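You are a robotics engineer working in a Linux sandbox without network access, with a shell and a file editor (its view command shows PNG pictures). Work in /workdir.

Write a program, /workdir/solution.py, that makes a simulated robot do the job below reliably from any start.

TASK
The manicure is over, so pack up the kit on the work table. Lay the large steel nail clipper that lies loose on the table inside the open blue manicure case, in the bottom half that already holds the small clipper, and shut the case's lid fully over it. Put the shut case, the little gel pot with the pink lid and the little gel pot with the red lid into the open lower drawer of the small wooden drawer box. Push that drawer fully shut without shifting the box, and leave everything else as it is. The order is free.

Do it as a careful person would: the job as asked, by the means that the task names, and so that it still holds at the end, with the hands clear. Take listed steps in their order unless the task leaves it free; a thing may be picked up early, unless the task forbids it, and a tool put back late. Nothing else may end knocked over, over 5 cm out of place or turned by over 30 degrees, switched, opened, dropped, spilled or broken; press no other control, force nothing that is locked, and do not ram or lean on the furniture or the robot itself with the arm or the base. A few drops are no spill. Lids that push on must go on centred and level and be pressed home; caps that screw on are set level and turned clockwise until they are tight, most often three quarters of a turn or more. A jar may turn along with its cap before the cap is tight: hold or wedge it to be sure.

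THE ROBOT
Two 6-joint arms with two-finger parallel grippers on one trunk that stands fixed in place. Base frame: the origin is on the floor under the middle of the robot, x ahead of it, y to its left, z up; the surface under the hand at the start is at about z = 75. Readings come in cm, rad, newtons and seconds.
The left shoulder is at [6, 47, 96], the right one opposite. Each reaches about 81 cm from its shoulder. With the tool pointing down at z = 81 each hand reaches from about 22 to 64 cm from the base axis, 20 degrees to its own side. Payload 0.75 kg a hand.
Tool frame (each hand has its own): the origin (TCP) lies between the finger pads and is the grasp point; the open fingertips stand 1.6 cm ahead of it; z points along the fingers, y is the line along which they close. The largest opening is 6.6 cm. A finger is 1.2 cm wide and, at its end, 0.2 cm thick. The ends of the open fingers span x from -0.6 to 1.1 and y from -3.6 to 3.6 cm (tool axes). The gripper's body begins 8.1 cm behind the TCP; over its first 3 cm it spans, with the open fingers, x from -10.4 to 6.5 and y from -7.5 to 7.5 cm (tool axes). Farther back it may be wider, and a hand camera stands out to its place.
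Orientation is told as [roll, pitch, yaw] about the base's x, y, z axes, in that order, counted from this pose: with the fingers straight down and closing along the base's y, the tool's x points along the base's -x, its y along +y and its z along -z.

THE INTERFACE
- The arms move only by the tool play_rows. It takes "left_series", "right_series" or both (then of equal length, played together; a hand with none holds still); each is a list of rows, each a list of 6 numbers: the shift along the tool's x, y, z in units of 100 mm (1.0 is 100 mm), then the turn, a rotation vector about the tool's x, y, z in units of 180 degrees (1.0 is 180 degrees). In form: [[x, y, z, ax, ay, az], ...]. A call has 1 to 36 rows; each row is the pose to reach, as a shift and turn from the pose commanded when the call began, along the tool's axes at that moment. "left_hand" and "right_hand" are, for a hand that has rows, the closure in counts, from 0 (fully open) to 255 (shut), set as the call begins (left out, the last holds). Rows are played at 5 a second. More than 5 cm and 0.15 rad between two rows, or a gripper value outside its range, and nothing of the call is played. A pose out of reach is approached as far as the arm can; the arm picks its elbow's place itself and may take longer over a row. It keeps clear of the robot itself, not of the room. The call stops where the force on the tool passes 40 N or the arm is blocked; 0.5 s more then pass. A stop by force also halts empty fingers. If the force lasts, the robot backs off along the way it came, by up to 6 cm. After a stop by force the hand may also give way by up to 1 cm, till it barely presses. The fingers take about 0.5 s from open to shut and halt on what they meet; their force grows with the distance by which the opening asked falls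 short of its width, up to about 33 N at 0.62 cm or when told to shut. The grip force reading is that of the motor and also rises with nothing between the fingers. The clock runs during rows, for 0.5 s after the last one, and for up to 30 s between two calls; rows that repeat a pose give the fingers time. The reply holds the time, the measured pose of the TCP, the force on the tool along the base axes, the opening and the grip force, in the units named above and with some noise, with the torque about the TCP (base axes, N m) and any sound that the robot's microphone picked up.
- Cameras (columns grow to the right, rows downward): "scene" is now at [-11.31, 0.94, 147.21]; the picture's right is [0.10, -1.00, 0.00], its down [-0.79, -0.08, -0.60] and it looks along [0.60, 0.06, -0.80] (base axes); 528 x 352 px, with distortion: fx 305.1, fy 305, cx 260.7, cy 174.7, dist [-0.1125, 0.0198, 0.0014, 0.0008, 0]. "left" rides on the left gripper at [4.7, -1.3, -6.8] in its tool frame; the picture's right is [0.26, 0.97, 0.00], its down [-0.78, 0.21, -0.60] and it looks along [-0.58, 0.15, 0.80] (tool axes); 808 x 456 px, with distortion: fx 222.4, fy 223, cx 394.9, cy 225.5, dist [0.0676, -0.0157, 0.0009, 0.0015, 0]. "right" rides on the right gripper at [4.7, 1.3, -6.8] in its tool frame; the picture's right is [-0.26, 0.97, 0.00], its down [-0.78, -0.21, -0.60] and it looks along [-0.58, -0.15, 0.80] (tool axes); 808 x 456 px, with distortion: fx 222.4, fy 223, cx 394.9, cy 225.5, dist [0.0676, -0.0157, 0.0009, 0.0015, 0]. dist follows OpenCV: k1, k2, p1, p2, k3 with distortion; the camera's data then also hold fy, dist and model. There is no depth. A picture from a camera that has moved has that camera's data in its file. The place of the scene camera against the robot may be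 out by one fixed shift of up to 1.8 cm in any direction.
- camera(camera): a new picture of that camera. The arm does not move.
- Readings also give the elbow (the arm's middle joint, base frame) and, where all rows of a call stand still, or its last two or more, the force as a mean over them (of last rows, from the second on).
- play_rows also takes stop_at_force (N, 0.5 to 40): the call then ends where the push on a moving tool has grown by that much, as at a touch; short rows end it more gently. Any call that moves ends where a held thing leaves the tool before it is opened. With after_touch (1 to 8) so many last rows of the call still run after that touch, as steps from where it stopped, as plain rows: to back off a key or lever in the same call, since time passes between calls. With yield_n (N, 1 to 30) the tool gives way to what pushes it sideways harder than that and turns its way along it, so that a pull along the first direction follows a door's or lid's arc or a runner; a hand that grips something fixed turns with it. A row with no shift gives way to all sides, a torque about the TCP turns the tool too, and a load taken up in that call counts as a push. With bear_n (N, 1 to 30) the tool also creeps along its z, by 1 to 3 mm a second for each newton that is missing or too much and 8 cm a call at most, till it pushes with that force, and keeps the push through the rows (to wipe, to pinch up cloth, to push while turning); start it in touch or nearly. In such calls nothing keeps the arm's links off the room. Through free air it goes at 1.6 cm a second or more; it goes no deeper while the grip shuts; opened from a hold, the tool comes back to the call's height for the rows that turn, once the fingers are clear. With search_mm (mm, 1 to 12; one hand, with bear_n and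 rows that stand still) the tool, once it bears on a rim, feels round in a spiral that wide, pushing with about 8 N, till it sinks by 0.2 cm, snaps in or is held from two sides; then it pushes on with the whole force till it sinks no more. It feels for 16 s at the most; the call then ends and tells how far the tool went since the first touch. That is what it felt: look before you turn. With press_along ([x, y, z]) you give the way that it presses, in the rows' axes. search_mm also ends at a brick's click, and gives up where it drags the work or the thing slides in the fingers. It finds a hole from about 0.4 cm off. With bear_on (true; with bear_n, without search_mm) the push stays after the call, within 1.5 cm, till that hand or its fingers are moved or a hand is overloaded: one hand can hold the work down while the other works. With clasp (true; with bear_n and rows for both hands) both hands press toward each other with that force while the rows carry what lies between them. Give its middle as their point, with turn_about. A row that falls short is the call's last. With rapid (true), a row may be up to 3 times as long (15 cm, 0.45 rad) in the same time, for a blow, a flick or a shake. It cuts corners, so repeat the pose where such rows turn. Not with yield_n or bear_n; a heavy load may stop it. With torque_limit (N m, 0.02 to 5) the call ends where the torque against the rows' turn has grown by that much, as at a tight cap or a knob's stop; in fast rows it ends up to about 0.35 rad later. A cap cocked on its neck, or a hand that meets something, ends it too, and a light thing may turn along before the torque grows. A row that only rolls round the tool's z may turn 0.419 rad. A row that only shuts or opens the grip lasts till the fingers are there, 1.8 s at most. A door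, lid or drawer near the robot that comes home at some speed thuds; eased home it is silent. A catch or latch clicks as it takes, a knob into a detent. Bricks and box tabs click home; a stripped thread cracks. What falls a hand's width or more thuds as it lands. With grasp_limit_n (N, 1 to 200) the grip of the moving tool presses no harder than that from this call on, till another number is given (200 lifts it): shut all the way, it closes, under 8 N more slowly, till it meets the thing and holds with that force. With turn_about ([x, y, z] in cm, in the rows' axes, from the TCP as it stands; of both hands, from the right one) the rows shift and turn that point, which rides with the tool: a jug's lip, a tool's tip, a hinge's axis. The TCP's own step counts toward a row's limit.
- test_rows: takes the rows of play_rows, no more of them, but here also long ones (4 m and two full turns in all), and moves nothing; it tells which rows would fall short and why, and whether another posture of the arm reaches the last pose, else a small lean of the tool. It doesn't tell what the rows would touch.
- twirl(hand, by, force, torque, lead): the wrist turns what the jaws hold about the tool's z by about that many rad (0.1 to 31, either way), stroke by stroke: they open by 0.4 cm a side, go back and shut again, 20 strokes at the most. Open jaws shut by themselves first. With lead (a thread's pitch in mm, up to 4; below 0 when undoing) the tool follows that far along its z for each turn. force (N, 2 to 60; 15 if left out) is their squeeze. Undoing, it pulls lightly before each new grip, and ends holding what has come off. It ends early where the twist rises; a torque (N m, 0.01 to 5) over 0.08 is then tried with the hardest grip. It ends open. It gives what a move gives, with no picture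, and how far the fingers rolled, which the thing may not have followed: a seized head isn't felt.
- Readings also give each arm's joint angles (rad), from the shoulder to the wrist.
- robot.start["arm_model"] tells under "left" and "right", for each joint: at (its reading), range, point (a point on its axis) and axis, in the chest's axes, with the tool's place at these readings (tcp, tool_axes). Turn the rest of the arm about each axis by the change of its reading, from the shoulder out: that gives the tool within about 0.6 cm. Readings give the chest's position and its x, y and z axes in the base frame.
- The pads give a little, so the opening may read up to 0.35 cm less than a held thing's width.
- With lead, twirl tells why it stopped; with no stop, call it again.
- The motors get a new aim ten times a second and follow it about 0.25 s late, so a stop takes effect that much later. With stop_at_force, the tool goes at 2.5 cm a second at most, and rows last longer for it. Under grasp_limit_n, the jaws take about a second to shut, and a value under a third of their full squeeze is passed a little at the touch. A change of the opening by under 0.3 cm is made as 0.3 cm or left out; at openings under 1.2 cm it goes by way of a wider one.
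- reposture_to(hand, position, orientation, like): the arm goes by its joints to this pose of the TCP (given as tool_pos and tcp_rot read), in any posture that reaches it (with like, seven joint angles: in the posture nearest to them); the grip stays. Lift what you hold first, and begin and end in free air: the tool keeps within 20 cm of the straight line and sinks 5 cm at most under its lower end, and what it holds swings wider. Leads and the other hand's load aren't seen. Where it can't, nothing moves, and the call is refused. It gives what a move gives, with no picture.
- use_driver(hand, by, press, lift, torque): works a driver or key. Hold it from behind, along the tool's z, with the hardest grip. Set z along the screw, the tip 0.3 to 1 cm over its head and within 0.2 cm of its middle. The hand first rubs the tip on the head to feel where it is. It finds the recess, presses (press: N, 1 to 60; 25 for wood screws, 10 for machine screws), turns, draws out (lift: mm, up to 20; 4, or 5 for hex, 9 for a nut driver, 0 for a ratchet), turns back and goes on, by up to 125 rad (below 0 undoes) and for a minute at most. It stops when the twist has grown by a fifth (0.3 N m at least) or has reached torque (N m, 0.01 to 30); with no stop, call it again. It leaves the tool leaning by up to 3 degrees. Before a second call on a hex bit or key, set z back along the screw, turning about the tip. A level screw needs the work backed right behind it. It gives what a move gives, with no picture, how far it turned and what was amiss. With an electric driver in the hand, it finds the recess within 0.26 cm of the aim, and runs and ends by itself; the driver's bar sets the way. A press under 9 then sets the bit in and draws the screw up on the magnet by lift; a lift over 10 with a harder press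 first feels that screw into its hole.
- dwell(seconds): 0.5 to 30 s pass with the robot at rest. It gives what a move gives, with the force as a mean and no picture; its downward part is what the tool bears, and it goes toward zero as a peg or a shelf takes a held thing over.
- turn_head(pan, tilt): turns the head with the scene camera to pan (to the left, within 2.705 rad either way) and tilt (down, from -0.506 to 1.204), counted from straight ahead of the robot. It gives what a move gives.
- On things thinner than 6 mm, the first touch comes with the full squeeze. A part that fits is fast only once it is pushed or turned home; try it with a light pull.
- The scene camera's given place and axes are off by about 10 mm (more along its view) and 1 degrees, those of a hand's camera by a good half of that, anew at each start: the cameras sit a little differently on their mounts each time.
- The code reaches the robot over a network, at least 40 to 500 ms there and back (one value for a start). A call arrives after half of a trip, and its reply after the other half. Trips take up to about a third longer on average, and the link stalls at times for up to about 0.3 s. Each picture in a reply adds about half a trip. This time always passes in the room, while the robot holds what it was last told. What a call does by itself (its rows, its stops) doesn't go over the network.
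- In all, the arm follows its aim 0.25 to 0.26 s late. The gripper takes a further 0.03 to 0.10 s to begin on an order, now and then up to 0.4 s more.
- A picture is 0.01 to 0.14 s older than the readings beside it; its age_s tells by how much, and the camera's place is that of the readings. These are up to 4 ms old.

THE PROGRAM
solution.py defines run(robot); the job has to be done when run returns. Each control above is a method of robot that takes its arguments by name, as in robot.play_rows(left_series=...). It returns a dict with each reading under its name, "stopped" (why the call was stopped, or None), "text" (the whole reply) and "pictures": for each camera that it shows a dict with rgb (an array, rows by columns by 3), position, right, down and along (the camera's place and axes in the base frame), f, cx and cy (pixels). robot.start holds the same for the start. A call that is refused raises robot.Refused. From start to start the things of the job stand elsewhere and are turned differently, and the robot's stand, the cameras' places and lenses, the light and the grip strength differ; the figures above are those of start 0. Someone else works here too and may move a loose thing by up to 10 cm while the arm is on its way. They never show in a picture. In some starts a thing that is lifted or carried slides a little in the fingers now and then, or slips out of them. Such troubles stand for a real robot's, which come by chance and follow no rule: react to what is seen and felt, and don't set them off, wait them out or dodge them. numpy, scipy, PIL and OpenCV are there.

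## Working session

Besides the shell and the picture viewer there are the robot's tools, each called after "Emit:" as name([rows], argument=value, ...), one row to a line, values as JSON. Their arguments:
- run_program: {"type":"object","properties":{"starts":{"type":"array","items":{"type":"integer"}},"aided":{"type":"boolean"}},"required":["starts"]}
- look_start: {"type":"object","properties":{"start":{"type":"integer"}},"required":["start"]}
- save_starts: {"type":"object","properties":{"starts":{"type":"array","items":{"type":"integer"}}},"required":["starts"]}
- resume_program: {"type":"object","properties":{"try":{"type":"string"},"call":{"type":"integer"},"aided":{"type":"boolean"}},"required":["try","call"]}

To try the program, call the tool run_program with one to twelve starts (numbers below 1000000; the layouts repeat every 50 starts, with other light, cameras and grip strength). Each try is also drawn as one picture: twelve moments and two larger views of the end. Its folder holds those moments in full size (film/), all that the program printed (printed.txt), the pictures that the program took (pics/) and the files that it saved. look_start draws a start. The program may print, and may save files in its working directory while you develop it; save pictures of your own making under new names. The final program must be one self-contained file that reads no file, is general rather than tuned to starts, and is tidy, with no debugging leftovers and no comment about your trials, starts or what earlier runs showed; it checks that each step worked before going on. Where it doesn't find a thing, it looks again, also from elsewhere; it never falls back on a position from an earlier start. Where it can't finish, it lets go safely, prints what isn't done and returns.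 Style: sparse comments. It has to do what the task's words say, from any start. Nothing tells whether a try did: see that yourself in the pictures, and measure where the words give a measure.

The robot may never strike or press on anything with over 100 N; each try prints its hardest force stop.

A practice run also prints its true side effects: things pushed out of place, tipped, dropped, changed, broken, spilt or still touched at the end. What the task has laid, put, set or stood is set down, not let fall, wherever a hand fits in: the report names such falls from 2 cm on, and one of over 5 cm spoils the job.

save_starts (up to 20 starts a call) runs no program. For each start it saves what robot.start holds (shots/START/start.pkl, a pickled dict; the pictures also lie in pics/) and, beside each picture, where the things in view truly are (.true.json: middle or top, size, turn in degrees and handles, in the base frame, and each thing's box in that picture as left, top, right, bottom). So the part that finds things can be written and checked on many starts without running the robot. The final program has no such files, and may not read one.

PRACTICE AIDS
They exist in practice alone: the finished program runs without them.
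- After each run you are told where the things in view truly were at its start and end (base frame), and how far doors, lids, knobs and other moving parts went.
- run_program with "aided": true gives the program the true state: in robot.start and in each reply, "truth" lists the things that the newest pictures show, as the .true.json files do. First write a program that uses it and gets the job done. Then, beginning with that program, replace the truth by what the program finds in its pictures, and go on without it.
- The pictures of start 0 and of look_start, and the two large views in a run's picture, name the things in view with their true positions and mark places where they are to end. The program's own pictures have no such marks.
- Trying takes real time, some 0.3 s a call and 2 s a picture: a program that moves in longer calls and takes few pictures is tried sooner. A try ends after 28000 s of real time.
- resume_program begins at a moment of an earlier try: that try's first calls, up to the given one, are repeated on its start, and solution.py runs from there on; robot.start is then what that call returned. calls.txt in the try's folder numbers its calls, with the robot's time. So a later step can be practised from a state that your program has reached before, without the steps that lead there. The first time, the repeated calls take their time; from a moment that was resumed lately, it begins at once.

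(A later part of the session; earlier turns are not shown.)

```bash
cd /workdir/dev && cat src/55_drawer.py src/85_stow.py 
```

```text
HALF_BOX, HALF_INSIDE, HALF_WALLS, PANEL = 13.5, 10.8, 11.25, 0.8
PANEL_FOOT, FLOOR, WALL_TOP, PANEL_TOP, LINTEL, SEAM, BOX_TOP = (TABLE + h for h in (0.6, 1.6, 5.9, 6.7, 7.1, 13.35, 14.2))
PER_EDGE = 16


def along_edges(ends):
    """Points and directions on the edges between pairs of corners."""
    ends = np.array(ends, float)
    points = ends[:, :1] + (ends[:, 1:] - ends[:, :1]) * np.linspace(0.05, 0.95, PER_EDGE)[:, None]
    return points.reshape(-1, 3), np.repeat(unit(ends[:, 1] - ends[:, 0]), PER_EDGE, axis=0)


@dataclass(eq=False)
class Drawer:
    """Its frame lies under the middle of the box's front, with x into the box."""
    xy: np.ndarray
    yaw: float = 0.0
    out: float = 14.0
    score: float = 0.0

    def world(self, points):
        return np.asarray(points) @ rot_z(self.yaw).T + at(self.xy, 0.0)

    def local(self, points):
        return (points - at(self.xy, 0.0)) @ rot_z(self.yaw)

    def holds(self, xy):
        x, y, _ = self.local(at(xy, 0.0))
        return PANEL - self.out < x < 3.5 and abs(y) < HALF_INSIDE

    def blocks(self):
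        """Low and high corners of the box, the panel, the two side walls and the floor."""
        f = -self.out
        return np.array([[[0, -HALF_BOX, LINTEL], [19, HALF_BOX, BOX_TOP]],
                         [[f, -HALF_BOX, PANEL_FOOT], [f + PANEL, HALF_BOX, PANEL_TOP]],
                         [[f + PANEL, HALF_INSIDE, FLOOR], [3.4, HALF_WALLS, WALL_TOP]],
                         [[f + PANEL, -HALF_WALLS, FLOOR], [3.4, -HALF_INSIDE, WALL_TOP]],
                         [[f + PANEL, -HALF_WALLS, FLOOR - 0.4], [3.4, HALF_WALLS, FLOOR]]])

    def solid(self):
        """The box and drawer, and the crowded parts of the table beside and behind them."""
        kept_out = [[[0, -HALF_BOX, TABLE], [19, HALF_BOX, LINTEL]], [[11, -90, TABLE], [40, -HALF_BOX, TABLE + 24]],
                    [[-5, HALF_BOX + 3, TABLE], [30, 60, TABLE + 6.5]]]
        return Solid(at(self.xy, 0.0), self.yaw, np.vstack([self.blocks()[:4], kept_out]))

    def edges(self):
        """Points on its edges and their directions; the pale inside lies right of the first five."""
        f, i, w, b = -self.out, PANEL - self.out, HALF_WALLS, HALF_BOX
        ends = [([i, w, WALL_TOP], [0, w, WALL_TOP]), ([0, -w, WALL_TOP], [i, -w, WALL_TOP]), ([0, 9, LINTEL], [0, -9, LINTEL]),
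                ([i, -10, PANEL_TOP], [i, 10, PANEL_TOP]), ([i, -10, FLOOR], [i, 10, FLOOR]),
                ([f, -b, PANEL_TOP], [f, b, PANEL_TOP]), ([0, -b, BOX_TOP], [0, b, BOX_TOP])]
        for side in (1, -1):
            ends += [([i, side * HALF_INSIDE, z], [0, side * HALF_INSIDE, z]) for z in (WALL_TOP, FLOOR)]
            ends += [([f, side * b, TABLE + 1], [f, side * b, PANEL_TOP]), ([0, side * b, LINTEL], [0, side * b, BOX_TOP])]
        return along_edges(ends)

    def front_edges(self):
        """The same for the nearly shut drawer: four edges of the upper panel, then four of its own."""
        f, b, top = -self.out, HALF_BOX, PANEL_TOP + 0.25
        ends = [([0, b, LINTEL], [0, -b, LINTEL]), ([0, -b, SEAM], [0, b, SEAM])]
        ends += [([0, y, LINTEL], [0, y, SEAM]) for y in (b, -b)]
        ends += [([f + PANEL, -10, top], [f + PANEL, 10, top]), ([f, -b, PANEL_FOOT], [f, b, PANEL_FOOT])]
        return along_edges(ends + [([f, y, PANEL_FOOT], [f, y, PANEL_TOP]) for y in (b, -b)])

    def pale_border(self, eye):
        x, y, _ = self.local(eye)
        ahead = x < PANEL - self.out
        return np.repeat([y < HALF_WALLS + 1, y > -HALF_WALLS - 1, x < -1, ahead, not ahead] + [False] * 10, PER_EDGE)


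def hue_image(view, rgb=None):
    """Zero for the table's wood, above it toward yellow and below it toward red and pink."""
    def hue(c):
        return (c[..., 1] - c[..., 2]) / np.maximum(c[..., 0] - c[..., 2], 6)
    return hue(view.smooth if rgb is None else rgb) - hue(view.table_colour())


def shifted_onto_pale(view, drawer, pale, radius):
    """The place within radius at which the drawer's border best encloses pale wood."""
    local, tangents = drawer.edges()
    use = drawer.pale_border(view.t) & view.shows(drawer.world(local), 0.3)
    shifts = np.mgrid[-radius:radius + 0.01:0.4, -radius:radius + 0.01:0.4, 0:1].reshape(3, -1).T
    inner, outer = (view.project(drawer.world(local[use] + k * np.cross(tangents[use], UP)) + shifts[:, None]) for k in (0.6, -0.4))
    contrast = np.clip(sample(pale, inner) - sample(pale, outer), -0.2, 0.3).sum(1) - 0.02 * (shifts ** 2).sum(1)
    return drawer.xy + shifts[contrast.argmax(), :2]


def fit_drawer(view, guess, radius=2.4, out_spread=1.0):
    """Refine the drawer: roughly by the border of its pale inside, then by all of its edges."""
    pale = np.clip(hue_image(view), -0.12, 0.2) * 3
    light = np.log(view.smooth[..., 1] + 8)
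    start = np.r_[shifted_onto_pale(view, guess, pale, radius), guess.yaw, guess.out, 0, 0, 0]
    spread = np.r_[5, 5, 0.3, out_spread, view.spread]
    x = start.copy()
    for reach, rough in ((1.0, True), (0.6, True), (0.45, False), (0.3, False), (0.2, False)):
        drawer, seen = Drawer(x[:2], *x[2:4]), view.fixed(x[4:])
        local, tangents = drawer.edges()
        use = seen.shows(drawer.world(local), 0.25) & ~behind_blocks(local, drawer.local(seen.t), drawer.blocks())
        if rough:
            use &= drawer.pale_border(seen.t)
        if use.sum() < 16:
            return replace(guess, score=0.0), np.zeros(3)
        points = drawer.world(local[use])
        uv, normals = seen.normals(points, tangents[use] @ rot_z(drawer.yaw).T)
        scale = seen.scale(points)
        offset, size = find_steps(pale if rough else light, uv, -normals, np.ceil(reach * np.median(scale)), rough)
        noise, firmness = (0.5 + 0.08 * scale, 8) if rough else (0.3 + 0.03 * scale, 3)

        def pixels(x):
            trial = Drawer(x[:2], *x[2:4])
            return view.fixed(x[4:]).project(trial.world(trial.edges()[0][use]))

        x, good = align(pixels, x, start, spread / firmness, uv, -normals, offset, (size - 0.03) / 0.08, noise)
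    return Drawer(x[:2], *x[2:4], score=good / (use.sum() + 20)), x[4:]


FRONT_EDGE = np.repeat(np.arange(8), PER_EDGE)
BESIDE_GAP = np.isin(FRONT_EDGE, [0, 1, 4])


def fit_front(view, guess):
    """Measure the nearly shut drawer: first the upper panel's place, then how far the lower one stands out."""
    light = np.log(view.smooth[..., 1] + 8)
    spread = np.array([5, 5, 0.3, 1, 0.05, 0.05, 0.5])

    def strength(seen, drawer, use, shifts, width):
        local, tangents = drawer.front_edges()
        use = use & seen.shows(drawer.world(local), 1.0)
        points = drawer.world(local[use])
        normals, uv = seen.normals(points, tangents[use] @ rot_z(drawer.yaw).T)[1], seen.project(points + shifts[:, None])
        step = sample(light, uv + width * normals) - sample(light, uv - width * normals)
        return np.where(BESIDE_GAP[use], np.clip(step, -0.3, 1), np.minimum(np.abs(step), 0.3)).sum(1)

    def refine(x, part, reaches):
        start = np.r_[x[:4], 0, 0, 0]
        for reach in reaches:
            drawer, seen = Drawer(x[:2], *x[2:4]), view.fixed(x[4:])
            local, tangents = drawer.front_edges()
            use = part & seen.shows(drawer.world(local), 0.4)
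            if use.sum() < PER_EDGE:
                return x, 0.0
            points = drawer.world(local[use])
            (uv, normals), scale = seen.normals(points, tangents[use] @ rot_z(drawer.yaw).T), seen.scale(points)
            steps = [find_steps(light, uv, normals, np.ceil(reach * np.median(scale)), rising) for rising in (True, False)]
            offset, size = np.where(BESIDE_GAP[use], *steps)

            def pixels(x):
                trial = Drawer(x[:2], *x[2:4])
                return view.fixed(x[4:]).project(trial.world(trial.front_edges()[0][use]))

            x, good = align(pixels, x, start, spread / 3, uv, normals, offset, (size - 0.03) / 0.08, 0.3 + 0.03 * scale)
        return x, good / (use.sum() + 20)

    shifts, options, starts = grid(np.arange(-3.0, 3.01, 0.15), np.arange(-5.0, 5.01, 0.2), [0]), [], []
    for yaw in guess.yaw + np.arange(-7, 8) * DEG:
        match = strength(view, replace(guess, yaw=yaw), np.isin(FRONT_EDGE, [0, 2, 3]), shifts, 3)
        options += [(match[i], np.r_[guess.xy + shifts[i, :2], yaw, 0, 0, 0, 0]) for i in np.argsort(-match)[:12]]
    for _, x in sorted(options, key=lambda option: -option[0]):
        if len(starts) < 5 and all((np.abs(x - other)[:3] > (0.5, 0.5, 1.5 * DEG)).any() for other in starts):
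            starts.append(x)
    box = max((refine(x, FRONT_EDGE < 4, (0.6, 0.4, 0.3)) for x in starts), key=lambda option: option[1])[0]
    options = []
    for outs, part, reaches in (([0.0], FRONT_EDGE != 4, (0.6, 0.45, 0.3, 0.2, 0.15)),
                                (np.arange(0, 0.85, 0.1), FRONT_EDGE != 4, (0.3, 0.2, 0.15)),
                                (np.arange(1, 6, 0.1), FRONT_EDGE >= 0, (0.3, 0.2, 0.15))):
        out = max(outs, key=lambda out: strength(view.fixed(box[4:]), Drawer(box[:2], box[2], out), part, np.zeros((1, 3)), 1.5)[0])
        x, score = refine(np.r_[box[:3], out, box[4:]], part, reaches)
        options.append(Drawer(x[:2], *x[2:4], score=score))
    return max(options, key=lambda drawer: drawer.score)


def find_drawers(view, low, high):
    top = TopView(view, low, high, PANEL_TOP, 0.3)
    hue = hue_image(view, cv2.GaussianBlur(top.rgb, (0, 0), 1.5))
    pale = (hue > 0.06) & (hue < 0.35) & (warmth(top.rgb) > 0.12) & top.valid
    found = []
    for blob in top.blobs(cv2.morphologyEx(pale.astype(np.uint8), cv2.MORPH_OPEN, top.kernel(2.0)), 120, 420):
        centre, sides, angle = cv2.minAreaRect(top.points[blob][:, :2].astype(np.float32))
        yaw = wrap(angle * DEG + (np.pi / 2 if sides[0] > sides[1] else 0), np.pi)
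        guess = Drawer(np.array(centre) + heading(yaw)[:2] * min(sides) / 2, yaw, min(sides) + PANEL)
        found.append(fit_drawer(view, guess)[0])
    return sorted(found, key=lambda d: -d.score)


POT_RADIUS, POT_HEIGHT = 1.9, 2.4
POT_BLOCKS = np.array([[[-x, -y, 0], [x, y, POT_HEIGHT]] for x, y in ((1.5, 1.5), (1.9, 0.8), (0.8, 1.9))])


@dataclass(eq=False)
class Pot:
    xy: np.ndarray
    floor: float = TABLE
    score: float = 0.0

    def solid(self):
        return Solid(at(self.xy, self.floor), 0.0, POT_BLOCKS)

    def held(self, yaw, tilt):
        """The pose of a hand whose pads lie on the lid's rim."""
        R = pointing(yaw, tilt)
        return at(self.xy, self.floor + 1.95) + 1.15 * R[:, 2], R


def find_pots(view, low, high, floor=TABLE):
    """Round pink and red lids of a gel pot's size, the likeliest first."""
    pixels = view.scale(at((low + high) / 2, floor))
    top = TopView(view, low - 4, high + 4, floor + POT_HEIGHT - 0.4, float(np.clip(0.6 / pixels, 0.08, 0.2)))
    r, g, b = np.moveaxis(top.rgb, -1, 0)
    wood = view.table_colour()
    rosy = (hue_image(view, top.rgb) < -0.27) & (r > 1.2 * g) & (r > b) & (r > 0.33 * wood[0]) & top.valid
    found = []
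    for blob in top.blobs(cv2.morphologyEx(rosy.astype(np.uint8), cv2.MORPH_OPEN, top.kernel(0.6)), 4.0, 36.0):
        points = top.points[blob][:, :2]
        along = points @ np.linalg.eigh(np.cov(points.T))[1][:, 1]
        middle = (along.min() + along.max()) / 2
        whole = top.valid[top.around(blob, 0.0, 0.3)].mean()
        for lid in (points[along < middle], points[along >= middle]) if np.ptp(along) > 3.3 * POT_RADIUS else (points,):
            radii = 2 * np.sqrt(np.linalg.eigvalsh(np.cov(lid.T)))
            fault = ((radii - [POT_RADIUS, POT_RADIUS + 0.2]) ** 2).sum() / (0.3 + 0.8 / pixels) ** 2 + ((1 - whole) / 0.15) ** 2
            found.append(Pot(lid.mean(0), floor, np.exp(-fault / 4)))
    return sorted(found, key=lambda p: -p.score)


def find_dark_patches(view, low, high):
    """Middles and long axes of dark patches of about the case's size that lie on wood."""
    top = TopView(view, low - 8, high + 8, TABLE + 1.5, 0.25)
    wood = view.table_colour()
    dark = ((warmth(top.rgb) < 0.4 * warmth(wood)) | (top.rgb[..., 0] < 0.3 * wood[0])) & top.valid
    found = []
    for blob in top.blobs(cv2.morphologyEx(dark.astype(np.uint8), cv2.MORPH_OPEN, top.kernel(2.2)), 25, 200):
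        points = top.points[blob][:, :2]
        if np.median(top.rgb[blob].max(-1)) < 0.85 * wood[0]:
            axis = np.linalg.eigh(np.cov(points.T))[1][:, 1]
            found.append((points.mean(0), np.arctan2(axis[1], axis[0])))
    return found
CASE_SPOT = np.array([-6.6, -4.3, 0.0])
POT_SPOTS = np.array([[-5.0, 5.0, 0.0], [-10.0, 4.0, 0.0]])


class Stowage:
    """Carries the shut case and the pots into the drawer."""

    def __init__(self, room, search, left, right):
        self.room, self.search, self.left, self.right = room, search, left, right
        self.pots_set_down = 0

    def case_spot(self, yaw):
        drawer = self.room.drawer
        return Case(drawer.world(CASE_SPOT)[:2], drawer.yaw + yaw, 0.0, 0.0, FLOOR)

    def stowing_grips(self):
        """The left hand's grips on the case that suit the drawer, each with its fault and the case's turn there."""
        room = self.room
        solids = room.solids(without=(room.case,))
        options = [least((room.fault(self.left, self.case_spot(yaw).place(grip), MAX_OPENING, solids), grip, yaw) for yaw in FLIPS)
                   for grip in CASE_GRIPS]
        return [option for option in options if option[0] < least(options)[0] + 2.0]

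    def best_grip(self, arm, case, grips, solids):
        return least((option[0] + self.room.fault(arm, case.place(option[1]), MAX_OPENING, solids), *option[1:]) for option in grips)

    def advance_case(self):
        """Bring the case a step nearer to its place. True once it lies in the drawer."""
        room, grips = self.room, self.stowing_grips()
        limit = least(grips)[0] + 1.5

        def in_reach():
            fault = self.best_grip(self.left, room.case, grips, room.solids(without=(room.case,)))[0]
            return room.drawer.holds(room.case.xy) or fault < limit

        arm, other = (self.left, self.right) if in_reach() else (self.right, self.left)
        self.search.park(other)
        case = self.search.case(arm)
        if not case.is_shut():
            raise Lost("the case has sprung open")
        if room.drawer.holds(case.xy):
            return True
        if arm is self.left and in_reach():
            _, grip, yaw = self.best_grip(arm, case, grips, room.solids(without=(case,)))
            tip, R = self.case_spot(yaw).place(grip)
            if not any(self.search.into_drawer(arm, (tip + 11.0 * UP - 2.0 * heading(room.drawer.yaw), R))):
                raise Trouble("the drawer cannot be made out")
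            self.take_case(arm, grip)
            self.set_case(arm, self.case_spot(yaw), 7.5)
        elif arm is self.right and not in_reach():
            self.hand_over(case, grips)
        return False

    def plan_handover(self, case, stowing):
        """Cost, the right hand's grip, and a place for the case where the left hand can take it."""
        room, arm = self.room, self.right
        solids = room.solids(without=(case,))
        grips = [(room.fault(arm, case.place(g), MAX_OPENING, solids) + 0.5 * tilt_of(g[1]), g) for g in CASE_GRIPS]
        grips = [option for option in grips if option[0] < least(grips)[0] + 0.8]
        best = (np.inf, None, None)
        for xy in sorted(grid(np.arange(24, 52, 2), np.arange(-16, 10, 2)), key=lambda xy: np.linalg.norm(xy - case.xy)):
            if max(np.linalg.norm(xy - a.shoulder[:2]) for a in (self.left, arm)) > 70 or room.drawer.holds(xy):
                continue
            for yaw in np.arange(0, np.pi, np.pi / 8):
                spot = Case(xy, yaw, 0.0, 0.0)
                outline = spot.world(SHELL[::4])
                gap = room.gap(outline, solids)
                if gap < 2.5 or outline[:, 0].min() < room.edge + 1.5:
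                    continue
                cost = excess(4.0, gap, 1.5) + 0.02 * np.linalg.norm(xy - case.xy)
                if cost + least(grips)[0] + least(stowing)[0] < best[0]:
                    cost += self.best_grip(self.left, spot, stowing, solids)[0]
                    for turned in (spot, replace(spot, yaw=yaw + np.pi)) * int(cost + least(grips)[0] < best[0]):
                        fault, grip = self.best_grip(arm, turned, grips, solids)
                        best = least([best, (cost + fault, grip, turned)])
        return best

    def hand_over(self, case, stowing):
        _, grip, spot = self.plan_handover(case, stowing)
        if spot is None:
            raise Lost("there is no place to hand the case over")
        self.take_case(self.right, grip)
        self.set_case(self.right, spot, 2.5)

    def set_case(self, arm, spot, rise):
        try:
            self.room.travel(arm, raised(spot.place(arm.load.grip), rise), height=TABLE + 2.0)
            self.lower(arm, spot.place(self.refresh_grip(arm)), rise - 0.5)
        except Trouble:
            self.note_case(arm.load.origin if arm.holds() else arm.pose(), arm.load.grip)
            raise
        self.note_case(arm.pose(), arm.load.grip)
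        release(arm, MAX_OPENING)

    def note_case(self, pose, grip):
        """Remember the case where a hand at this pose leaves it."""
        frame = pose[1] @ grip[1].T
        xy = (pose[0] - frame @ grip[0])[:2]
        self.room.case = Case(xy, np.arctan2(frame[1, 0], frame[0, 0]), 0.0, 0.0, self.room.floor(xy))

    def take_case(self, arm, grip):
        room, case = self.room, self.room.case
        room.travel(arm, raised(case.place(grip), 5.5), opening=MAX_OPENING, without=(case,))
        for height, radius in ((2.7, 2.5), (2.7, 0.0)):
            view = arm.look()
            seen, fix = find_shut_case(view, case, radius, case.floor) if radius else fit_shut_case(view, case)
            if seen.score < 0.6 or abs(wrap(seen.yaw - case.yaw)) > 0.5:
                raise Trouble("the case is not where it was")
            arm.learn(view, fix)
            room.case = case = seen
            arm.settle(raised(case.place(grip), height), within=(0.4, 0.12, 0.6))
        pose = case.place(grip)
        arm.move(pose, step=0.5)
        if (arm.miss(pose) > (0.9, 0.6, 0.6)).any():
            raise Trouble("the fingers did not get past the case")
        if not 5.4 < arm.grip(0.0) < 6.4:
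            raise Trouble("the case was missed")
        tip, R = arm.pose()
        arm.load = Load((case.local(tip) * [1, 0, 1], grip[1]), SHUT_BLOCK, arm.opening(), (tip, R))
        room.case = None

    def refresh_grip(self, arm):
        """See how the case now sits between the fingers."""
        (place, axes), view = arm.load.grip, arm.look()
        tip, R = view.tip_pose()
        view = view.shifted(vec_of(axes @ R.T), np.zeros(3))
        view.load, view.spread = None, np.array([0.03, 0.15, 0.6])
        origin = view.tip_pose()[0] - place
        case, fix = fit_shut_case(view, Case(origin[:2], 0.0, 0.0, 0.0, origin[2] - 1.0))
        if case.score > 0.5:
            tip, R = view.fixed(fix).tip_pose()
            arm.load.grip = case.local(tip), case.axes().T @ R
        return arm.load.grip

    def lower(self, arm, pose, rise):
        arm.move(raised(pose, rise), step=1.5)
        arm.settle(raised(pose, rise), within=(0.4, 0.4, 0.8))
        if arm.touch_down(pose) > 1.4:
            raise Trouble("the load does not get down to its place")

    def pot_spot(self, local):
        return Pot(self.room.drawer.world(local)[:2], FLOOR)

    def plan_pot(self, pot):
        """Fault, the hand's tilt, its yaw for taking the pot, the place in the drawer and its yaw there."""
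        room, arm = self.room, self.left
        solids, yaws = room.solids(without=(pot,)), np.arange(12) * np.pi / 6
        rim = POT_RADIUS * np.array([heading(a) for a in yaws])

        def crowding(local):
            gap = room.gap(at(self.pot_spot(local).xy, FLOOR + 1) + rim, solids)
            return excess(1.1, gap, 0.3) + np.min(0.6 * np.linalg.norm(local - POT_SPOTS, axis=1) + [0, 0.4])

        places = []
        for cost, p in sorted(((crowding(p), p) for p in grid(np.arange(-11, -3), np.arange(-8, 9), [0])), key=lambda o: o[0]):
            if len(places) < 6 and all(np.linalg.norm(p - other) > 1.2 for _, other in places):
                places.append((cost, p))
        options = []
        for tilt in np.array([-30, -20, -10, 0, 10, 20, 30]) * DEG:
            put = least((cost + room.fault(arm, self.pot_spot(p).held(yaw, tilt), 4.6, solids), p, yaw) for cost, p in places for yaw in yaws)
            pick = least((room.fault(arm, pot.held(yaw, tilt), 6.0, solids, 2.4) + 0.1 * abs(wrap(yaw - put[2])), yaw) for yaw in yaws)
            options.append((pick[0] + put[0] + 0.3 * abs(tilt), tilt, pick[1], *put[1:]))
        return least(options)

    def advance_pots(self):
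        """Put one more pot into the drawer. True once two stand in it."""
        room, arm = self.room, self.left
        if self.search.count_pots(arm, self.pots_set_down) >= 2:
            return True
        try:
            pot = self.search.pot(arm)
        except Lost:
            if self.pots_set_down >= 2:
                return True
            raise
        _, tilt, pick_yaw, place, put_yaw = self.plan_pot(pot)
        room.travel(arm, raised(pot.held(pick_yaw, tilt), 5.0), opening=MAX_OPENING, without=(pot,))
        pot = self.search.sight_pot(arm, arm.look(), pot, 2.0)
        if pot is None:
            raise Trouble("the pot is not where it was")
        pose = pot.held(pick_yaw, tilt)
        arm.move(raised(pose, 2.5), step=1.2, opening=6.0)
        arm.settle(raised(pose, 2.5), within=(0.2, 0.4, 0.6))
        arm.move(pose, step=0.6)
        if not 3.2 < arm.grip(0.0) < 4.2:
            raise Trouble("the pot was missed")
        arm.load = Load(Pot(np.zeros(2), 0.0).held(0.0, tilt), POT_BLOCKS[:1] * [1.2, 1.2, 1], arm.opening(), arm.pose())
        room.pots.remove(pot)
        room.travel(arm, raised(self.pot_spot(place + [-3, 0, 0]).held(put_yaw, tilt), 7.5))
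        self.search.sight_drawer(arm, arm.look(), 1.2, 0.1)
        self.lower(arm, self.pot_spot(place).held(put_yaw, tilt), 7.0)
        self.pots_set_down += 1
        release(arm, 4.7)
        return False
```

```bash
cd /workdir/dev && cat src/88_shut.py src/90_job.py harness.py rep.py lib.py show.py build.sh lay.py
```

```text
PUSH_HEIGHT, STANDOFF, FLUSH = TABLE + 4.3, 2.8, 0.1


class Closer:
    """Pushes the drawer home with shut fingers, in ever shorter strokes that each follow a look."""

    def __init__(self, room, arm):
        self.room, self.arm = room, arm

    def against(self, out, y, R, z=PUSH_HEIGHT):
        drawer = self.room.drawer
        return drawer.world([-out - 0.4, y, z]), rot_z(drawer.yaw) @ R

    def plan(self):
        """Where along the panel to push, and with which axes of the hand."""
        room, arm, options = self.room, self.arm, []
        body = hand_points(0.0, arm.sign)
        body = body[body[:, 2] < -3]
        for y in (0, 2, 4, 6):
            for turn, tilt in grid([0, -15, -30], [30, 37, 44, 51, 58]) * DEG:
                R = pointing(turn, tilt)
                first, last = self.against(room.drawer.out + STANDOFF, y, R), self.against(0.0, y, R)
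                solids = [Solid(np.zeros(3), 0.0, STAND), replace(room.drawer, out=0.0).solid()]
                gap = min(room.gap(body @ axes.T + tip, solids) for tip, axes in (first, last))
                strain = max(map(arm.strain, (first, last, self.against(4.5, y, R, BOX_TOP))))
                options.append((strain + excess(1.2, gap, 0.4) + 0.05 * y + abs(turn) + abs(tilt - 0.6), y, R))
        return least(options)[1:]

    def stand(self):
        """The drawer's stand that goes with the fingertips' present place."""
        return -self.room.drawer.local(self.arm.pose()[0])[0] - 0.4

    def push(self, out, y, R):
        """Push till the readings tell that the fingertips are there. Gives the stand reached."""
        self.arm.move(self.against(out + 0.4, y, R), step=0.7, free=False)
        for _ in range(14):
            if self.stand() < out + 0.03:
                break
            self.arm.nudge(heading(self.room.drawer.yaw) * np.clip(0.7 * (self.stand() - out), 0.06, 0.25))
        return self.stand()

    def measure(self, y, R):
        """How far the drawer still stands out, seen from in front of the box."""
        for back, aside, height in ((4.5, 0, 0.0), (6.5, -1.5, 1.0), (5.0, 1.5, -2.0)):
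            self.arm.move(self.against(back, y + aside, R, BOX_TOP + height), step=2.0)
            seen = fit_front(self.arm.look(), self.room.drawer)
            if seen.score > 0.5:
                return seen.out
        raise Trouble("the drawer's front cannot be made out")

    def advance(self):
        """True once the drawer is seen to be flush with the box."""
        room, arm = self.room, self.arm
        y, R = self.plan()
        start = room.drawer.out + STANDOFF
        room.travel(arm, self.against(start, y, R, PANEL_TOP + 2.5), opening=0.0)
        aim, before = min(room.drawer.out, 2.8), np.inf
        for _ in range(5):
            arm.move(self.against(start, y, R), step=1.2)
            reached = self.push(aim, y, R)
            room.drawer.out, start = max(reached, 0.0), reached + 2.0
            arm.move(self.against(start, y, R), step=1.0, free=False)
            out = self.measure(y, R)
            if out < FLUSH or before - 0.08 < out < 0.35:
                return True
            if reached > aim + 0.6:
                raise Lost("the drawer is stuck")
            aim, before = reached - out + (1.8 if out > 3.2 else 0.03), out
        raise Lost("the drawer does not stay shut")
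class Job:
    def __init__(self, robot):
        self.robot = robot
        self.left, self.right = self.arms = Arm(robot, "left"), Arm(robot, "right")
        self.room = Room()
        self.search = Search(robot, self.room, self.arms)
        self.kit = Kit(self.room, self.search, self.left, self.right)
        self.stowage = Stowage(self.room, self.search, self.left, self.right)
        self.closer = Closer(self.room, self.left)

    def prepare(self):
        self.robot.turn_head(pan=-0.1, tilt=0.92)
        for arm in self.arms:
            arm.reposture(PARKED[arm.side])
            pictures = []
            for shift in ([0, 0, 0], [-2, 10 * arm.sign, -4], [-4, 18 * arm.sign, -8]):
                if pictures:
                    arm.move((PARKED[arm.side][0] + shift, pointing(0.0, -0.25)))
                pictures.append(arm.picture())
                arm.mount, quality = find_mount(pictures, arm.sign)
                if quality > 0.85:
                    break
        scene = self.search.scene()
        self.room.edge = table_edge(scene)
        self.room.case = next(iter(self.search.case_hints(scene, TABLE_LOW, TABLE_HIGH)), None)
        self.search.drawer(self.left)
        self.room.pots = self.search.loose_pots(scene, TABLE_LOW, TABLE_HIGH)
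        self.search.park(self.left)
        return True

    def let_go(self):
        """Put back whatever is still held and lift the hands clear."""
        for arm in self.arms:
            with suppress(Trouble):
                if arm.holds():
                    self.room.travel(arm, raised(arm.load.origin, 2.5))
                    arm.touch_down(arm.load.origin)
            with suppress(Trouble):
                if arm.holds() or arm.pose()[0][2] < CRUISE - 1:
                    release(arm, max(arm.opening(), 0.0) + 1.2)
            arm.load = None

    def pursue(self, advance, tries):
        """Repeat a step, each time from a fresh look, till it tells that its aim is reached."""
        for _ in range(tries):
            try:
                if advance():
                    return
            except Lost:
                raise
            except Trouble as trouble:
                print(f"Trying again: {trouble}.")
                self.let_go()
        raise Lost("too many attempts have failed")


def run(robot):
    job = Job(robot)
    steps = [("finding the drawer", job.prepare), ("packing and shutting the case", job.kit.advance),
             ("putting the case into the drawer", job.stowage.advance_case),
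             ("putting the pots into the drawer", job.stowage.advance_pots), ("shutting the drawer", job.closer.advance)]
    for index, (_, advance) in enumerate(steps):
        try:
            job.pursue(advance, 14)
        except (Trouble, robot.Refused) as trouble:
            print(f"Not done: {', '.join(name for name, _ in steps[index:])} ({trouble}).")
            break
    job.let_go()
    for arm in job.arms:
        with suppress(Trouble):
            job.search.park(arm)


import pickle as _pickle, time as _time, traceback as _tb
np.set_printoptions(suppress=True, linewidth=200, precision=2)
_out = None
def out(*a):
    global _out
    _out = _out or open('out.txt', 'w')
    print(*a, file=_out, flush=True)
def truth(x): return {k['name']: k for k in x['truth']}
def _f(x):
    if isinstance(x, Case): return f'Case({x.xy} yaw {x.yaw/DEG:.1f} lid {x.lid/DEG:.0f} fl {x.floor:.1f} s {x.score:.2f})'
    if isinstance(x, Drawer): return f'Drawer({x.xy} yaw {x.yaw/DEG:.1f} out {x.out:.2f} s {x.score:.2f})'
    if isinstance(x, Clipper): return f'Clipper({x.xy} yaw {x.yaw/DEG:.0f} s {x.score:.2f})'
    if isinstance(x, Pot): return f'Pot({x.xy} s {x.score:.2f})'
    if isinstance(x, Arm): return x.side[0].upper() + str(x.error * [57.3, 57.3, 1])
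    if isinstance(x, (tuple, list)): return '(' + ', '.join(_f(y) for y in x[:4]) + ')'
    if isinstance(x, np.ndarray) and x.shape == (3, 3): return 'R' + str(np.round(Rotation.from_matrix(x @ DOWN).as_euler('xyz') / DEG, 1))
    if isinstance(x, (float, np.floating)): return f'{x:.2f}'
    if isinstance(x, (np.ndarray, str, bool, int, type(None))): return str(x)
    return '.'
def _trace(owner, name, before=False):
    f = getattr(owner, name) if owner else globals()[name]
    def g(*a, **k):
        if before: out('>>', name, *map(_f, a))
        try: r = f(*a, **k)
        except Trouble as e: out('!!', name, repr(e)); raise
        if not before: out('  =', name, *[_f(x) for x in a if isinstance(x, Arm)], _f(r))
        return r
    setattr(owner, name, g) if owner else globals().__setitem__(name, g)
for _o, _n in [(Search, 'sight_case'), (Search, 'sight_clipper'), (Search, 'sight_pot'), (Search, 'count_pots'), (None, 'clipper_in_case'), (None, 'fit_shut_case'), (None, 'fit_drawer'), (None, 'fit_front'), (Closer, 'push'), (None, 'table_edge'), (None, 'find_mount'), (Arm, 'touch_down'), (Stowage, 'refresh_grip')]: _trace(_o, _n)
for _o, _n in [(Kit, 'drag'), (Kit, 'lay_clipper'), (Kit, 'shut_lid'), (Kit, 'press_lid'), (Stowage, 'hand_over'), (Stowage, 'take_case'), (Stowage, 'set_case'), (Stowage, 'advance_pots'), (Stowage, 'lower'), (Job, 'let_go')]: _trace(_o, _n, True)
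_WATCH = ('manicure case', 'blue manicure case lid', 'large nail clipper', 'pink gel pot', 'red gel pot', 'drawer box lower drawer', 'drawer box')
class _Rec:
    def __init__(s, r): s.r = r; s.start = r.start; s.Refused = r.Refused; s.log = [r.start]; s.n = 0; s.T = {}; s.state = r.start; s.up(r.start)
    def up(s, x):
        if 'truth' not in x: return
        for n, t in truth(x).items():
            g = lambda t: [t.get(k) for k in ('centre', 'yaw', 'tilt', 'now') if k in t]
            if n in _WATCH and g(t) != g(s.T.get(n, {})): out('      T', n[-14:], *g(t))
            s.T[n] = t
    def __getattr__(s, name):
        def call(**k):
            x = getattr(s.r, name)(**k); s.n += 1
            y = {a: b for a, b in x.items() if a != 'text'}; y['call'] = (s.n, name); y['state'] = {a: b for a, b in s.state.items() if a not in ('pictures', 'truth', 'text', 'arm_model')}
            if 'clock' in x: s.state = x
            s.log.append(y)
            if name == 'camera': out(s.n, 'camera', k['camera'])
            elif name != 'test_rows':
                h = 'left' if 'left_series' in k or k.get('hand') == 'left' else 'right'
                extra = [l for l in x['text'].split('\n') if not l.startswith(('left_', 'right_', 'chest', 'head pan', 'clock', 'left joints', 'right joints', 'stops so far'))]
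                out(s.n, name[:4], h[0], len(k.get(h + '_series', [])), x['clock'], x[h + '_tool_pos'], np.round(np.degrees(x[h + '_tcp_rot'])).astype(int), 'F', np.round(x[h + '_wrist_force']).astype(int), 'op', x[h + '_opening'], *extra)
            s.up(x)
            return x
        return call
_look = Arm.look
def _look2(s):
    v = _look(s); d = {k: x for k, x in v.__dict__.items() if k not in ('rgb', 'smooth')}; s.robot.log[-1]['view'] = d; return v
Arm.look = _look2
_run = run
def run(robot):
    r = _Rec(robot)
    try: _run(r)
    except Exception: out(_tb.format_exc()); print(_tb.format_exc()[-600:])
    finally: _pickle.dump(r.log, open('log.pkl', 'wb'))
"""Condensed report of runs."""
import sys,glob,re,pickle,numpy as np
for pat in sys.argv[1:]:
  for d in sorted(glob.glob(f'/workdir/runs/{pat}*')):
    try: T=open(d+'/out.txt').read().split('\n')
    except FileNotFoundError: print(d,'no log'); continue
    ev=[]; n=0; low=[]
    for l in T:
        m=re.match(r'(\d+) ',l)
        if m:
            n=int(m.group(1)); x=re.search(r' op [\d.]+ (.+)',l)
            if x and x.group(1)!='heard: click': ev.append(f'[{n}:{x.group(1)[:70]}]')
        if l.startswith('>>'): w=l.split()[1]; ev.append({'lay_clipper':'clip','shut_lid':'lid','press_lid':'press','hand_over':'hand','take_case':'take','set_case':'set','advance_pots':'pot','lower':'','let_go':'letgo'}.get(w,w)+(f'@{n}' if w!='lower' else ''))
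        if l.startswith('!!'): ev.append('!!'+l[l.index('(')+2:-2])
        if 'Traceback' in l: ev.append('CRASH')
        m=re.search(r'= fit_front Drawer.* out (\S+) s (\S+)\)',l)
        if m: ev.append(f'front {m.group(1)}/{m.group(2)}')
        m=re.search(r'= (sight_\w+) \S.*\] (None|.* s ([\d.]+)\))$',l)
        if m and (m.group(2)=='None' or float(m.group(3))<.6): low.append(f'{m.group(1)[6:]}@{n}:{m.group(3)}')
        m=re.search(r'= fit_drawer \(Drawer.* s ([\d.]+)\)',l)
        if m and float(m.group(1))<.55: low.append(f'drawer@{n}:{m.group(1)}')
    print(d.split('/')[-1],' '.join(e for e in ev if e)); 
    if low: print('    low:',*low)
    P=open(d+'/printed.txt').read().strip()
    if P: print('    printed:',P[-500:].replace('\n',' | '))
    tr=[l for l in T if l.startswith('      T')]
    if tr:
        last={}; first={}
        for l in tr:
            k=l[8:l.index('[')].strip(); v=[float(x) for x in re.findall(r'-?[\d.]+',l[l.index('['):])]; last[k]=v; first.setdefault(k,v)
        D=last['x lower drawer']; F=first['x lower drawer']; o=np.array([D[0]+7.5-14+D[3]+(14-D[3])*1,D[1]])
        o=np.array([D[0]+7.5,D[1]])
        print('    end: out',D[3],'box shift',round(D[0]+D[3]-F[0]-F[3],1),round(D[1]-F[1],1),*[f'{k.split()[0]} {np.round(np.array(last[k][:2])-o,1)} z{last[k][2]} t{last[k][4]:.0f}' for k in ('manicure case','pink gel pot','red gel pot') if k in last],'lid',last['icure case lid'][3],'clip-case',np.round(np.array(last.get('e nail clipper',[0,0,0])[2:]),1))
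import glob,pickle,sys,os
_src='\n\n'.join(open(f).read() for f in sorted(glob.glob('/workdir/dev/src/*.py')))
open('/workdir/dev/_all.py','w').write(_src)
sys.path.insert(0,'/workdir/dev')
from _all import *
from mont import mont
np.set_printoptions(suppress=True,linewidth=200,precision=2)
def load(run): return pickle.load(open(f'/workdir/runs/{run}/log.pkl','rb'))
def truth(x): return {k['name']:k for k in x['truth']}
class Fake:
    def __init__(s,st): s.start=st
def shot(s): return pickle.load(open(f'/workdir/shots/{s}/start.pkl','rb'))
def draw(im,view,P,col=(0,255,0),r=1):
    for u in view.project(np.asarray(P)):
        if np.abs(u).max()<3000: cv2.circle(im,(int(round(u[0]*16)),int(round(u[1]*16))),r*12,col,-1,cv2.LINE_AA,4)
def bgr(view): return view.rgb[:,:,::-1].copy()

def getview(L,n):
    x=[x for x in L[1:] if x['call'][0]==n][0]; v=View(next(iter(x['pictures'].values()))); v.__dict__.update(x.get('view',{})); return v
import sys,pickle,cv2,numpy as np
sys.path.insert(0,'/workdir/dev')
from mont import mont
run=sys.argv[1]; want=[int(a) for a in sys.argv[2].split(',')]; cols=int(sys.argv[3]) if len(sys.argv)>3 else 4
full=len(sys.argv)>4
L=pickle.load(open(f'/workdir/runs/{run}/log.pkl','rb')); ims=[]
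for x in L[1:]:
    if x['call'][0] in want:
        for n,p in x['pictures'].items():
            im=p['rgb'][:,:,::-1].copy()
            if full: im=cv2.resize(im,(606,342),interpolation=cv2.INTER_AREA)
            else: im=np.ascontiguousarray(im[:300,200:600]) if n!='scene' else cv2.resize(im,(400,300))
            cv2.putText(im,str(x['call'][0]),(4,20),0,.6,(0,255,255),2); ims.append(im)
cv2.imwrite('/workdir/dev/a.png',mont(ims,cols))
#!/bin/bash
cd /workdir/dev
python3 - "$@" <<'P'
import glob,sys
src='\n\n'.join(open(f).read() for f in sorted(glob.glob('src/*.py')))
if sys.argv[1:]!=['final']:
    for f in sys.argv[1:]: src+='\n\n'+open(f).read()
    src+=open('harness.py').read()
compile(src,'solution.py','exec'); open('/workdir/solution.py','w').write(src)
P
import json,pickle,numpy as np
def things(s):
    T={}
    for c in ['scene','right','left']:
        for t in json.load(open(f'/workdir/shots/{s}/pics/000_{c}.true.json'))['things']:
            T[t['name']]=t
    return T
if __name__=='__main__':
  names=set()
  for s in range(40):
    T=things(s); names|=set(T)
    d=pickle.load(open(f'/workdir/shots/{s}/start.pkl','rb'))
    g=lambda n,k:T.get(n,{}).get(k)
    print(s,'clip',g('large nail clipper','centre'),g('large nail clipper','yaw'),'case',g('manicure case','centre'),g('manicure case','yaw'),g('manicure case','tilt'),'lid',g('blue manicure case lid','now'),'dr',g('inside of the drawer box lower drawer','top'),g('inside of the drawer box lower drawer','yaw'),g('drawer box lower drawer','now'),'pink',g('pink gel pot','centre'),'red',g('red gel pot','centre'))
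  print(names)
```

```bash
cd /workdir/dev && python3 rep.py 017_start49 017_start39 017_start44; sed -n 1,110p /workdir/runs/017_start49/out.txt | cut -c1-170
```

```text
017_start49 clip@19 !!the clipper is not where it was letgo@23 clip@34 !!the clipper is not where it was letgo@38 clip@51 !!the clipper is not where it was letgo@55 clip@68 !!the clipper is not where it was letgo@72 clip@85 !!the clipper is not where it was letgo@89 clip@102 !!the clipper is not where it was letgo@106 clip@119 !!the clipper is not where it was letgo@123 clip@136 [137:stopped in row 19 (right hand): the force on the tool passed its limit] !!the right arm was stopped: stopped in row 19 (right hand): the force on the tool passed its limit at 48 N (the readings are from after the stop); the commanded pose is now the measured one letgo@137 drag@165 clip@178 [188:stopped in row 1 (right hand): the force on the tool passed its limit ] !!the right arm was stopped: stopped in row 1 (right hand): the force on the tool passed its limit at 60 N (the readings are from after the stop); the commanded pose is now the measured one letgo@188 clip@197 lid@221 press@224 hand@232 take@232 set@239 take@257 set@263 pot@275 pot@295 pot@317 front 1.89/0.76 front 0.01/0.72 letgo@340
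    low: clipper@19:0.52 clipper@23:0.58 clipper@30:None clipper@34:0.57 clipper@38:None clipper@45:None clipper@47:None clipper@51:0.54 clipper@55:None clipper@62:None clipper@64:None clipper@68:0.54 clipper@72:None clipper@79:None clipper@81:None clipper@85:0.56 clipper@89:None clipper@96:None clipper@98:None clipper@102:0.55 clipper@106:None clipper@113:None clipper@115:None clipper@119:0.58 clipper@123:None clipper@130:None clipper@132:None clipper@136:0.51 clipper@141:None clipper@144:None clipper@149:None clipper@153:None clipper@155:None clipper@157:None clipper@161:None
    printed: Trying again: the clipper is not where it was. | Trying again: the clipper is not where it was. | Trying again: the right arm was stopped: stopped in row 19 (right hand): the force on the tool passed its limit at 48 N (the readings are from after the stop); the commanded pose is now the measured one. | Trying again: the right arm was stopped: stopped in row 1 (right hand): the force on the tool passed its limit at 60 N (the readings are from after the stop); the commanded pose is now the measured one.
    end: out -0.0 box shift 0.0 0.0 manicure [-6.8 -4.4] z77.2 t1 pink [-5.2  4. ] z77.6 t0 red [-10.    4.1] z77.6 t0 lid 1.0 clip-case [ 75.7 108.    5. ]
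017_start39 clip@26 !!the clipper is not where it was letgo@30 clip@43 !!the clipper was missed letgo@52 clip@61 [70:stopped in row 1 (right hand): the force on the tool passed its limit ] !!the right arm was stopped: stopped in row 1 (right hand): the force on the tool passed its limit at 40 N (the readings are from after the stop); the commanded pose is now the measured one letgo@70 clip@79 lid@104 press@107 hand@114 take@114 set@120 take@140 set@146 pot@161 pot@182 pot@203 front 2.41/0.49 front 2.42/0.75 front -0.00/0.70 letgo@229
    low: clipper@16:None clipper@18:None clipper@30:None clipper@37:None clipper@41:None drawer@138:0.25 drawer@195:0.33
    printed: Trying again: the clipper is not where it was. | Trying again: the clipper was missed. | Trying again: the right arm was stopped: stopped in row 1 (right hand): the force on the tool passed its limit at 40 N (the readings are from after the stop); the commanded pose is now the measured one.
    end: out -0.0 box shift -0.1 0.0 manicure [-6.9 -5.5] z77.1 t0 pink [-11.    3.7] z77.6 t0 red [-5.5  4.6] z77.6 t0 lid 1.0 clip-case [ 75.9 153.  178. ]
017_start44 clip@16 [26:stopped in row 1 (right hand): the force on the tool passed its limit ] !!the right arm was stopped: stopped in row 1 (right hand): the force on the tool passed its limit at 48 N (the readings are from after the stop); the commanded pose is now the measured one letgo@26 clip@34 [44:stopped in row 1 (right hand): the force on the tool passed its limit ] !!the right arm was stopped: stopped in row 1 (right hand): the force on the tool passed its limit at 56 N (the readings are from after the stop); the commanded pose is now the measured one letgo@44 clip@52 [62:stopped in row 1 (right hand): the force on the tool passed its limit ] !!the right arm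 was stopped: stopped in row 1 (right hand): the force on the tool passed its limit at 45 N (the readings are from after the stop); the commanded pose is now the measured one letgo@62 clip@70 [80:stopped in row 1 (right hand): the force on the tool passed its limit ] !!the right arm was stopped: stopped in row 1 (right hand): the force on the tool passed its limit at 51 N (the readings are from after the stop); the commanded pose is now the measured one letgo@80 clip@88 [98:stopped in row 1 (right hand): the force on the tool passed its limit ] !!the right arm was stopped: stopped in row 1 (right hand): the force on the tool passed its limit at 50 N (the readings are from after the stop); the commanded pose is now the measured one letgo@98 clip@106 lid@133 press@136 hand@144 take@144 set@150 take@168 set@174 pot@188 pot@210 pot@231 front 2.44/0.72 front 0.01/0.71 letgo@256
    low: drawer@7:0.25
    printed: it at 45 N (the readings are from after the stop); the commanded pose is now the measured one. | Trying again: the right arm was stopped: stopped in row 1 (right hand): the force on the tool passed its limit at 51 N (the readings are from after the stop); the commanded pose is now the measured one. | Trying again: the right arm was stopped: stopped in row 1 (right hand): the force on the tool passed its limit at 50 N (the readings are from after the stop); the commanded pose is now the measured one.
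    end: out -0.0 box shift 0.0 0.0 manicure [-6.8 -4.4] z77.1 t0 pink [-10.1   3.1] z77.6 t0 red [-5.5  4.7] z77.6 t0 lid 1.0 clip-case [75.7 14.   7. ]
      T e nail clipper [31.3, -35.3, 75.1] 101.0 0
      T manicure case [38.3, -34.1, 75.7] -71.0 4
      T icure case lid [42.3, -32.8, 79.1] 92.3
      T pink gel pot [37.0, 32.0, 76.0] -90.0 0
      T red gel pot [27.0, 30.0, 76.0] -90.0 0
      T x lower drawer [44.5, 10.0, 77.8] 14.0
1 turn r 0 1.2 [34.89, -23.08, 103.87] [0 0 0] F [0 1 0] op 6.6
2 repo l 0 3.5 [28.47, 37.95, 98.08] [1 1 0] F [11 -5  4] op 6.6
3 camera left
  = find_mount (([ 4.65 -1.35 -6.75], R[-143.5    0.4 -105.1]), 1.00)
4 repo r 0 5.4 [30.54, -41.86, 98.11] [0 1 0] F [14  4  4] op 6.6
5 camera right
  = find_mount (([ 5.14  1.21 -6.72], R[-143.2    0.1  -75.1]), 0.81)
6 play r 6 7.6 [28.69, -32.11, 94.45] [ 0 14  0] F [-12  -7  -4] op 6.6
7 camera right
  = find_mount (([ 5.13  1.15 -6.71], R[-143.4    0.1  -75.5]), 1.00)
8 play r 6 9.9 [30.36, -42.16, 98.82] [0 0 0] F [13  5  4] op 6.6
9 camera scene
  = table_edge 26.50
10 camera scene
  = fit_drawer (Drawer([54.29 10.6 ] yaw 1.4 out 14.21 s 0.66), [ 0.    0.01 -0.49])
11 play l 13 14.6 [41.86, 10.34, 94.01] [  0 -14   1] F [-11  15  -3] op 6.6
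12 camera left
  = fit_drawer (Drawer([51.66  9.5 ] yaw 2.4 out 14.15 s 0.76), [0.03 0.02 0.38])
13 play l 13 18.2 [28.25, 38.14, 98.44] [-1 -2  0] F [12 -5  0] op 6.6
14 play r 21 23.1 [41.12, -32.29, 87.73] [  0   0 110] F [-13  -6   1] op 6.6
15 camera right
  = sight_case R[ 3.22  1.01 -0.23] Case([ 38.53 -34.23] yaw -69.2 lid 94 fl 75.0 s 0.75)
  = clipper_in_case None
16 play r 22 28.9 [30.21, -42.02, 98.76] [-3 -1  0] F [14  4  1] op 6.6
17 camera scene
18 play r 28 35.6 [55.39, -66.43, 87.44] [   3   13 -153] F [-19   8   0] op 6.6
19 camera right
  = sight_clipper R[ 3.22  1.01 -0.23] Clipper([ 53.64 -55.63] yaw 123 s 0.52)
>> lay_clipper . Case([ 38.53 -34.23] yaw -69.2 lid 94 fl 75.0 s 0.75) Clipper([ 53.64 -55.63] yaw 123 s 0.52)
20 play r 6 37.9 [55.42, -66.39, 94.08] [   2   13 -153] F [ -1   2 -10] op 6.6
21 play r 36 45.9 [53.88, -56.12, 95.07] [ 0 14 83] F [26 -3  2] op 4.0
22 play r 13 49.1 [52.87, -54.8, 81.19] [  2  13 122] F [4 0 6] op 4.0
23 camera right
  = sight_clipper R[ 3.22  1.01 -0.23] Clipper([ 51.29 -62.13] yaw 0 s 0.58)
!! lay_clipper Trouble('the clipper is not where it was')
>> let_go .
24 play r 4 51.2 [52.93, -54.82, 81.1] [  1  13 122] F [8 0 8] op 5.18
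25 play r 3 52.5 [52.96, -54.85, 82.66] [  2  13 122] F [ -2   0 -10] op 5.2
26 play r 7 54.5 [52.95, -54.78, 89.19] [  2  13 122] F [ -2   0 -10] op 5.2
27 play r 11 57.5 [38.52, -33.66, 88.35] [ -2   3 111] F [16  6 -2] op 6.6
28 camera right
  = sight_case R[ 3.09  1.2  -0.36] Case([ 38.53 -34.12] yaw -69.1 lid 93 fl 75.0 s 0.78)
  = clipper_in_case None
29 play r 24 63.7 [51.74, -62.24, 87.75] [ -3  -1 -18] F [-20   6  -1] op 6.6
30 camera right
  = sight_clipper R[ 3.09  1.2  -0.36] None
31 play r 13 67.6 [30.34, -41.98, 99.07] [-3 -2  0] F [12  2  1] op 6.6
32 camera scene
33 play r 28 74.3 [55.64, -66.58, 87.68] [   4   13 -152] F [-19   9   0] op 6.6
34 camera right
  = sight_clipper R[ 3.09  1.2  -0.36] Clipper([ 53.47 -55.7 ] yaw 122 s 0.57)
>> lay_clipper . Case([ 38.53 -34.12] yaw -69.1 lid 93 fl 75.0 s 0.78) Clipper([ 53.47 -55.7 ] yaw 122 s 0.57)
35 play r 6 76.6 [55.63, -66.66, 94.27] [   3   13 -152] F [ -1   1 -10] op 6.6
36 play r 36 84.8 [53.76, -56.34, 95.36] [-1 14 83] F [20 -3  1] op 4.0
37 play r 13 88.0 [53.01, -54.89, 81.52] [  1  13 122] F [ 4 -1  6] op 4.0
38 camera right
  = sight_clipper R[ 3.09  1.2  -0.36] None
!! lay_clipper Trouble('the clipper is not where it was')
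>> let_go .
39 play r 4 90.2 [52.88, -54.93, 81.26] [  1  13 122] F [ 5 -1  5] op 5.2
40 play r 3 91.5 [52.99, -54.9, 82.85] [  1  13 122] F [ -2   1 -10] op 5.2
41 play r 7 93.6 [52.95, -54.91, 89.42] [  1  13 122] F [ -1   0 -10] op 5.2
42 play r 11 96.5 [38.58, -33.68, 88.39] [ -2   3 111] F [16  6 -4] op 6.6
43 camera right
  = sight_case R[ 3.3   1.31 -0.38] Case([ 38.48 -34.1 ] yaw -69.2 lid 93 fl 75.0 s 0.80)
  = clipper_in_case None
44 play r 21 102.1 [50.63, -55.14, 87.98] [ -3 -16  -9] F [-15   2   1] op 6.6
45 camera right
  = sight_clipper R[ 3.3   1.31 -0.38] None
46 play r 6 104.7 [47.85, -53.61, 88.02] [-3 -1 -9] F [-16   1  -2] op 6.6
47 camera right
  = sight_clipper R[ 3.3   1.31 -0.38] None
48 play r 10 108.1 [30.25, -42.07, 99.2] [-3 -3  0] F [15  1  2] op 6.6
49 camera scene
50 play r 28 114.8 [55.45, -66.42, 87.63] [   4   13 -153] F [-19   8   1] op 6.6
51 camera right
  = sight_clipper R[ 3.3   1.31 -0.38] Clipper([ 53.54 -55.67] yaw 121 s 0.54)
>> lay_clipper . Case([ 38.48 -34.1 ] yaw -69.2 lid 93 fl 75.0 s 0.80) Clipper([ 53.54 -55.67] yaw 121 s 0.54)
52 play r 6 117.1 [55.6, -66.56, 94.42] [   3   13 -153] F [ -2   0 -11] op 6.6
53 play r 36 125.0 [53.79, -56.03, 95.33] [-1 14 81] F [24 -4  2] op 4.0
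54 play r 14 128.5 [52.79, -54.77, 81.32] [  2  13 121] F [5 0 6] op 4.0
55 camera right
  = sight_clipper R[ 3.3   1.31 -0.38] None
!! lay_clipper Trouble('the clipper is not where it was')
>> let_go .
56 play r 4 130.5 [52.74, -54.77, 81.16] [  2  13 121] F [5 2 4] op 5.2
57 play r 3 131.8 [52.97, -54.82, 82.86] [  2  13 121] F [ -2   0 -10] op 5.2
58 play r 7 133.8 [52.92, -54.8, 89.31] [  2  13 121] F [ -2   1 -10] op 5.2
59 play r 11 136.9 [38.4, -33.61, 88.47] [ -2   3 111] F [16  6 -2] op 6.6
60 camera right
  = sight_case R[ 3.5   1.36 -0.38] Case([ 38.47 -34.03] yaw -69.2 lid 93 fl 75.0 s 0.78)
  = clipper_in_case None
61 play r 21 142.4 [50.82, -55.17, 87.98] [ -4 -17  -9] F [-10   2   3] op 6.6
62 camera right
  = sight_clipper R[ 3.5   1.36 -0.38] None
63 play r 6 144.9 [47.87, -53.88, 88.0] [-3 -1 -9] F [-15   2   0] op 6.6
64 camera right
  = sight_clipper R[ 3.5   1.36 -0.38] None
65 play r 10 148.3 [30.34, -42.0, 99.22] [-3 -3  0] F [15  2  1] op 6.6
66 camera scene
67 play r 28 155.0 [55.58, -66.45, 87.57] [   3   13 -152] F [-13   5   2] op 6.6
68 camera right
  = sight_clipper R[ 3.5   1.36 -0.38] Clipper([ 53.49 -55.66] yaw 122 s 0.54)
>> lay_clipper . Case([ 38.47 -34.03] yaw -69.2 lid 93 fl 75.0 s 0.78) Clipper([ 53.49 -55.66] yaw 122 s 0.54)
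```

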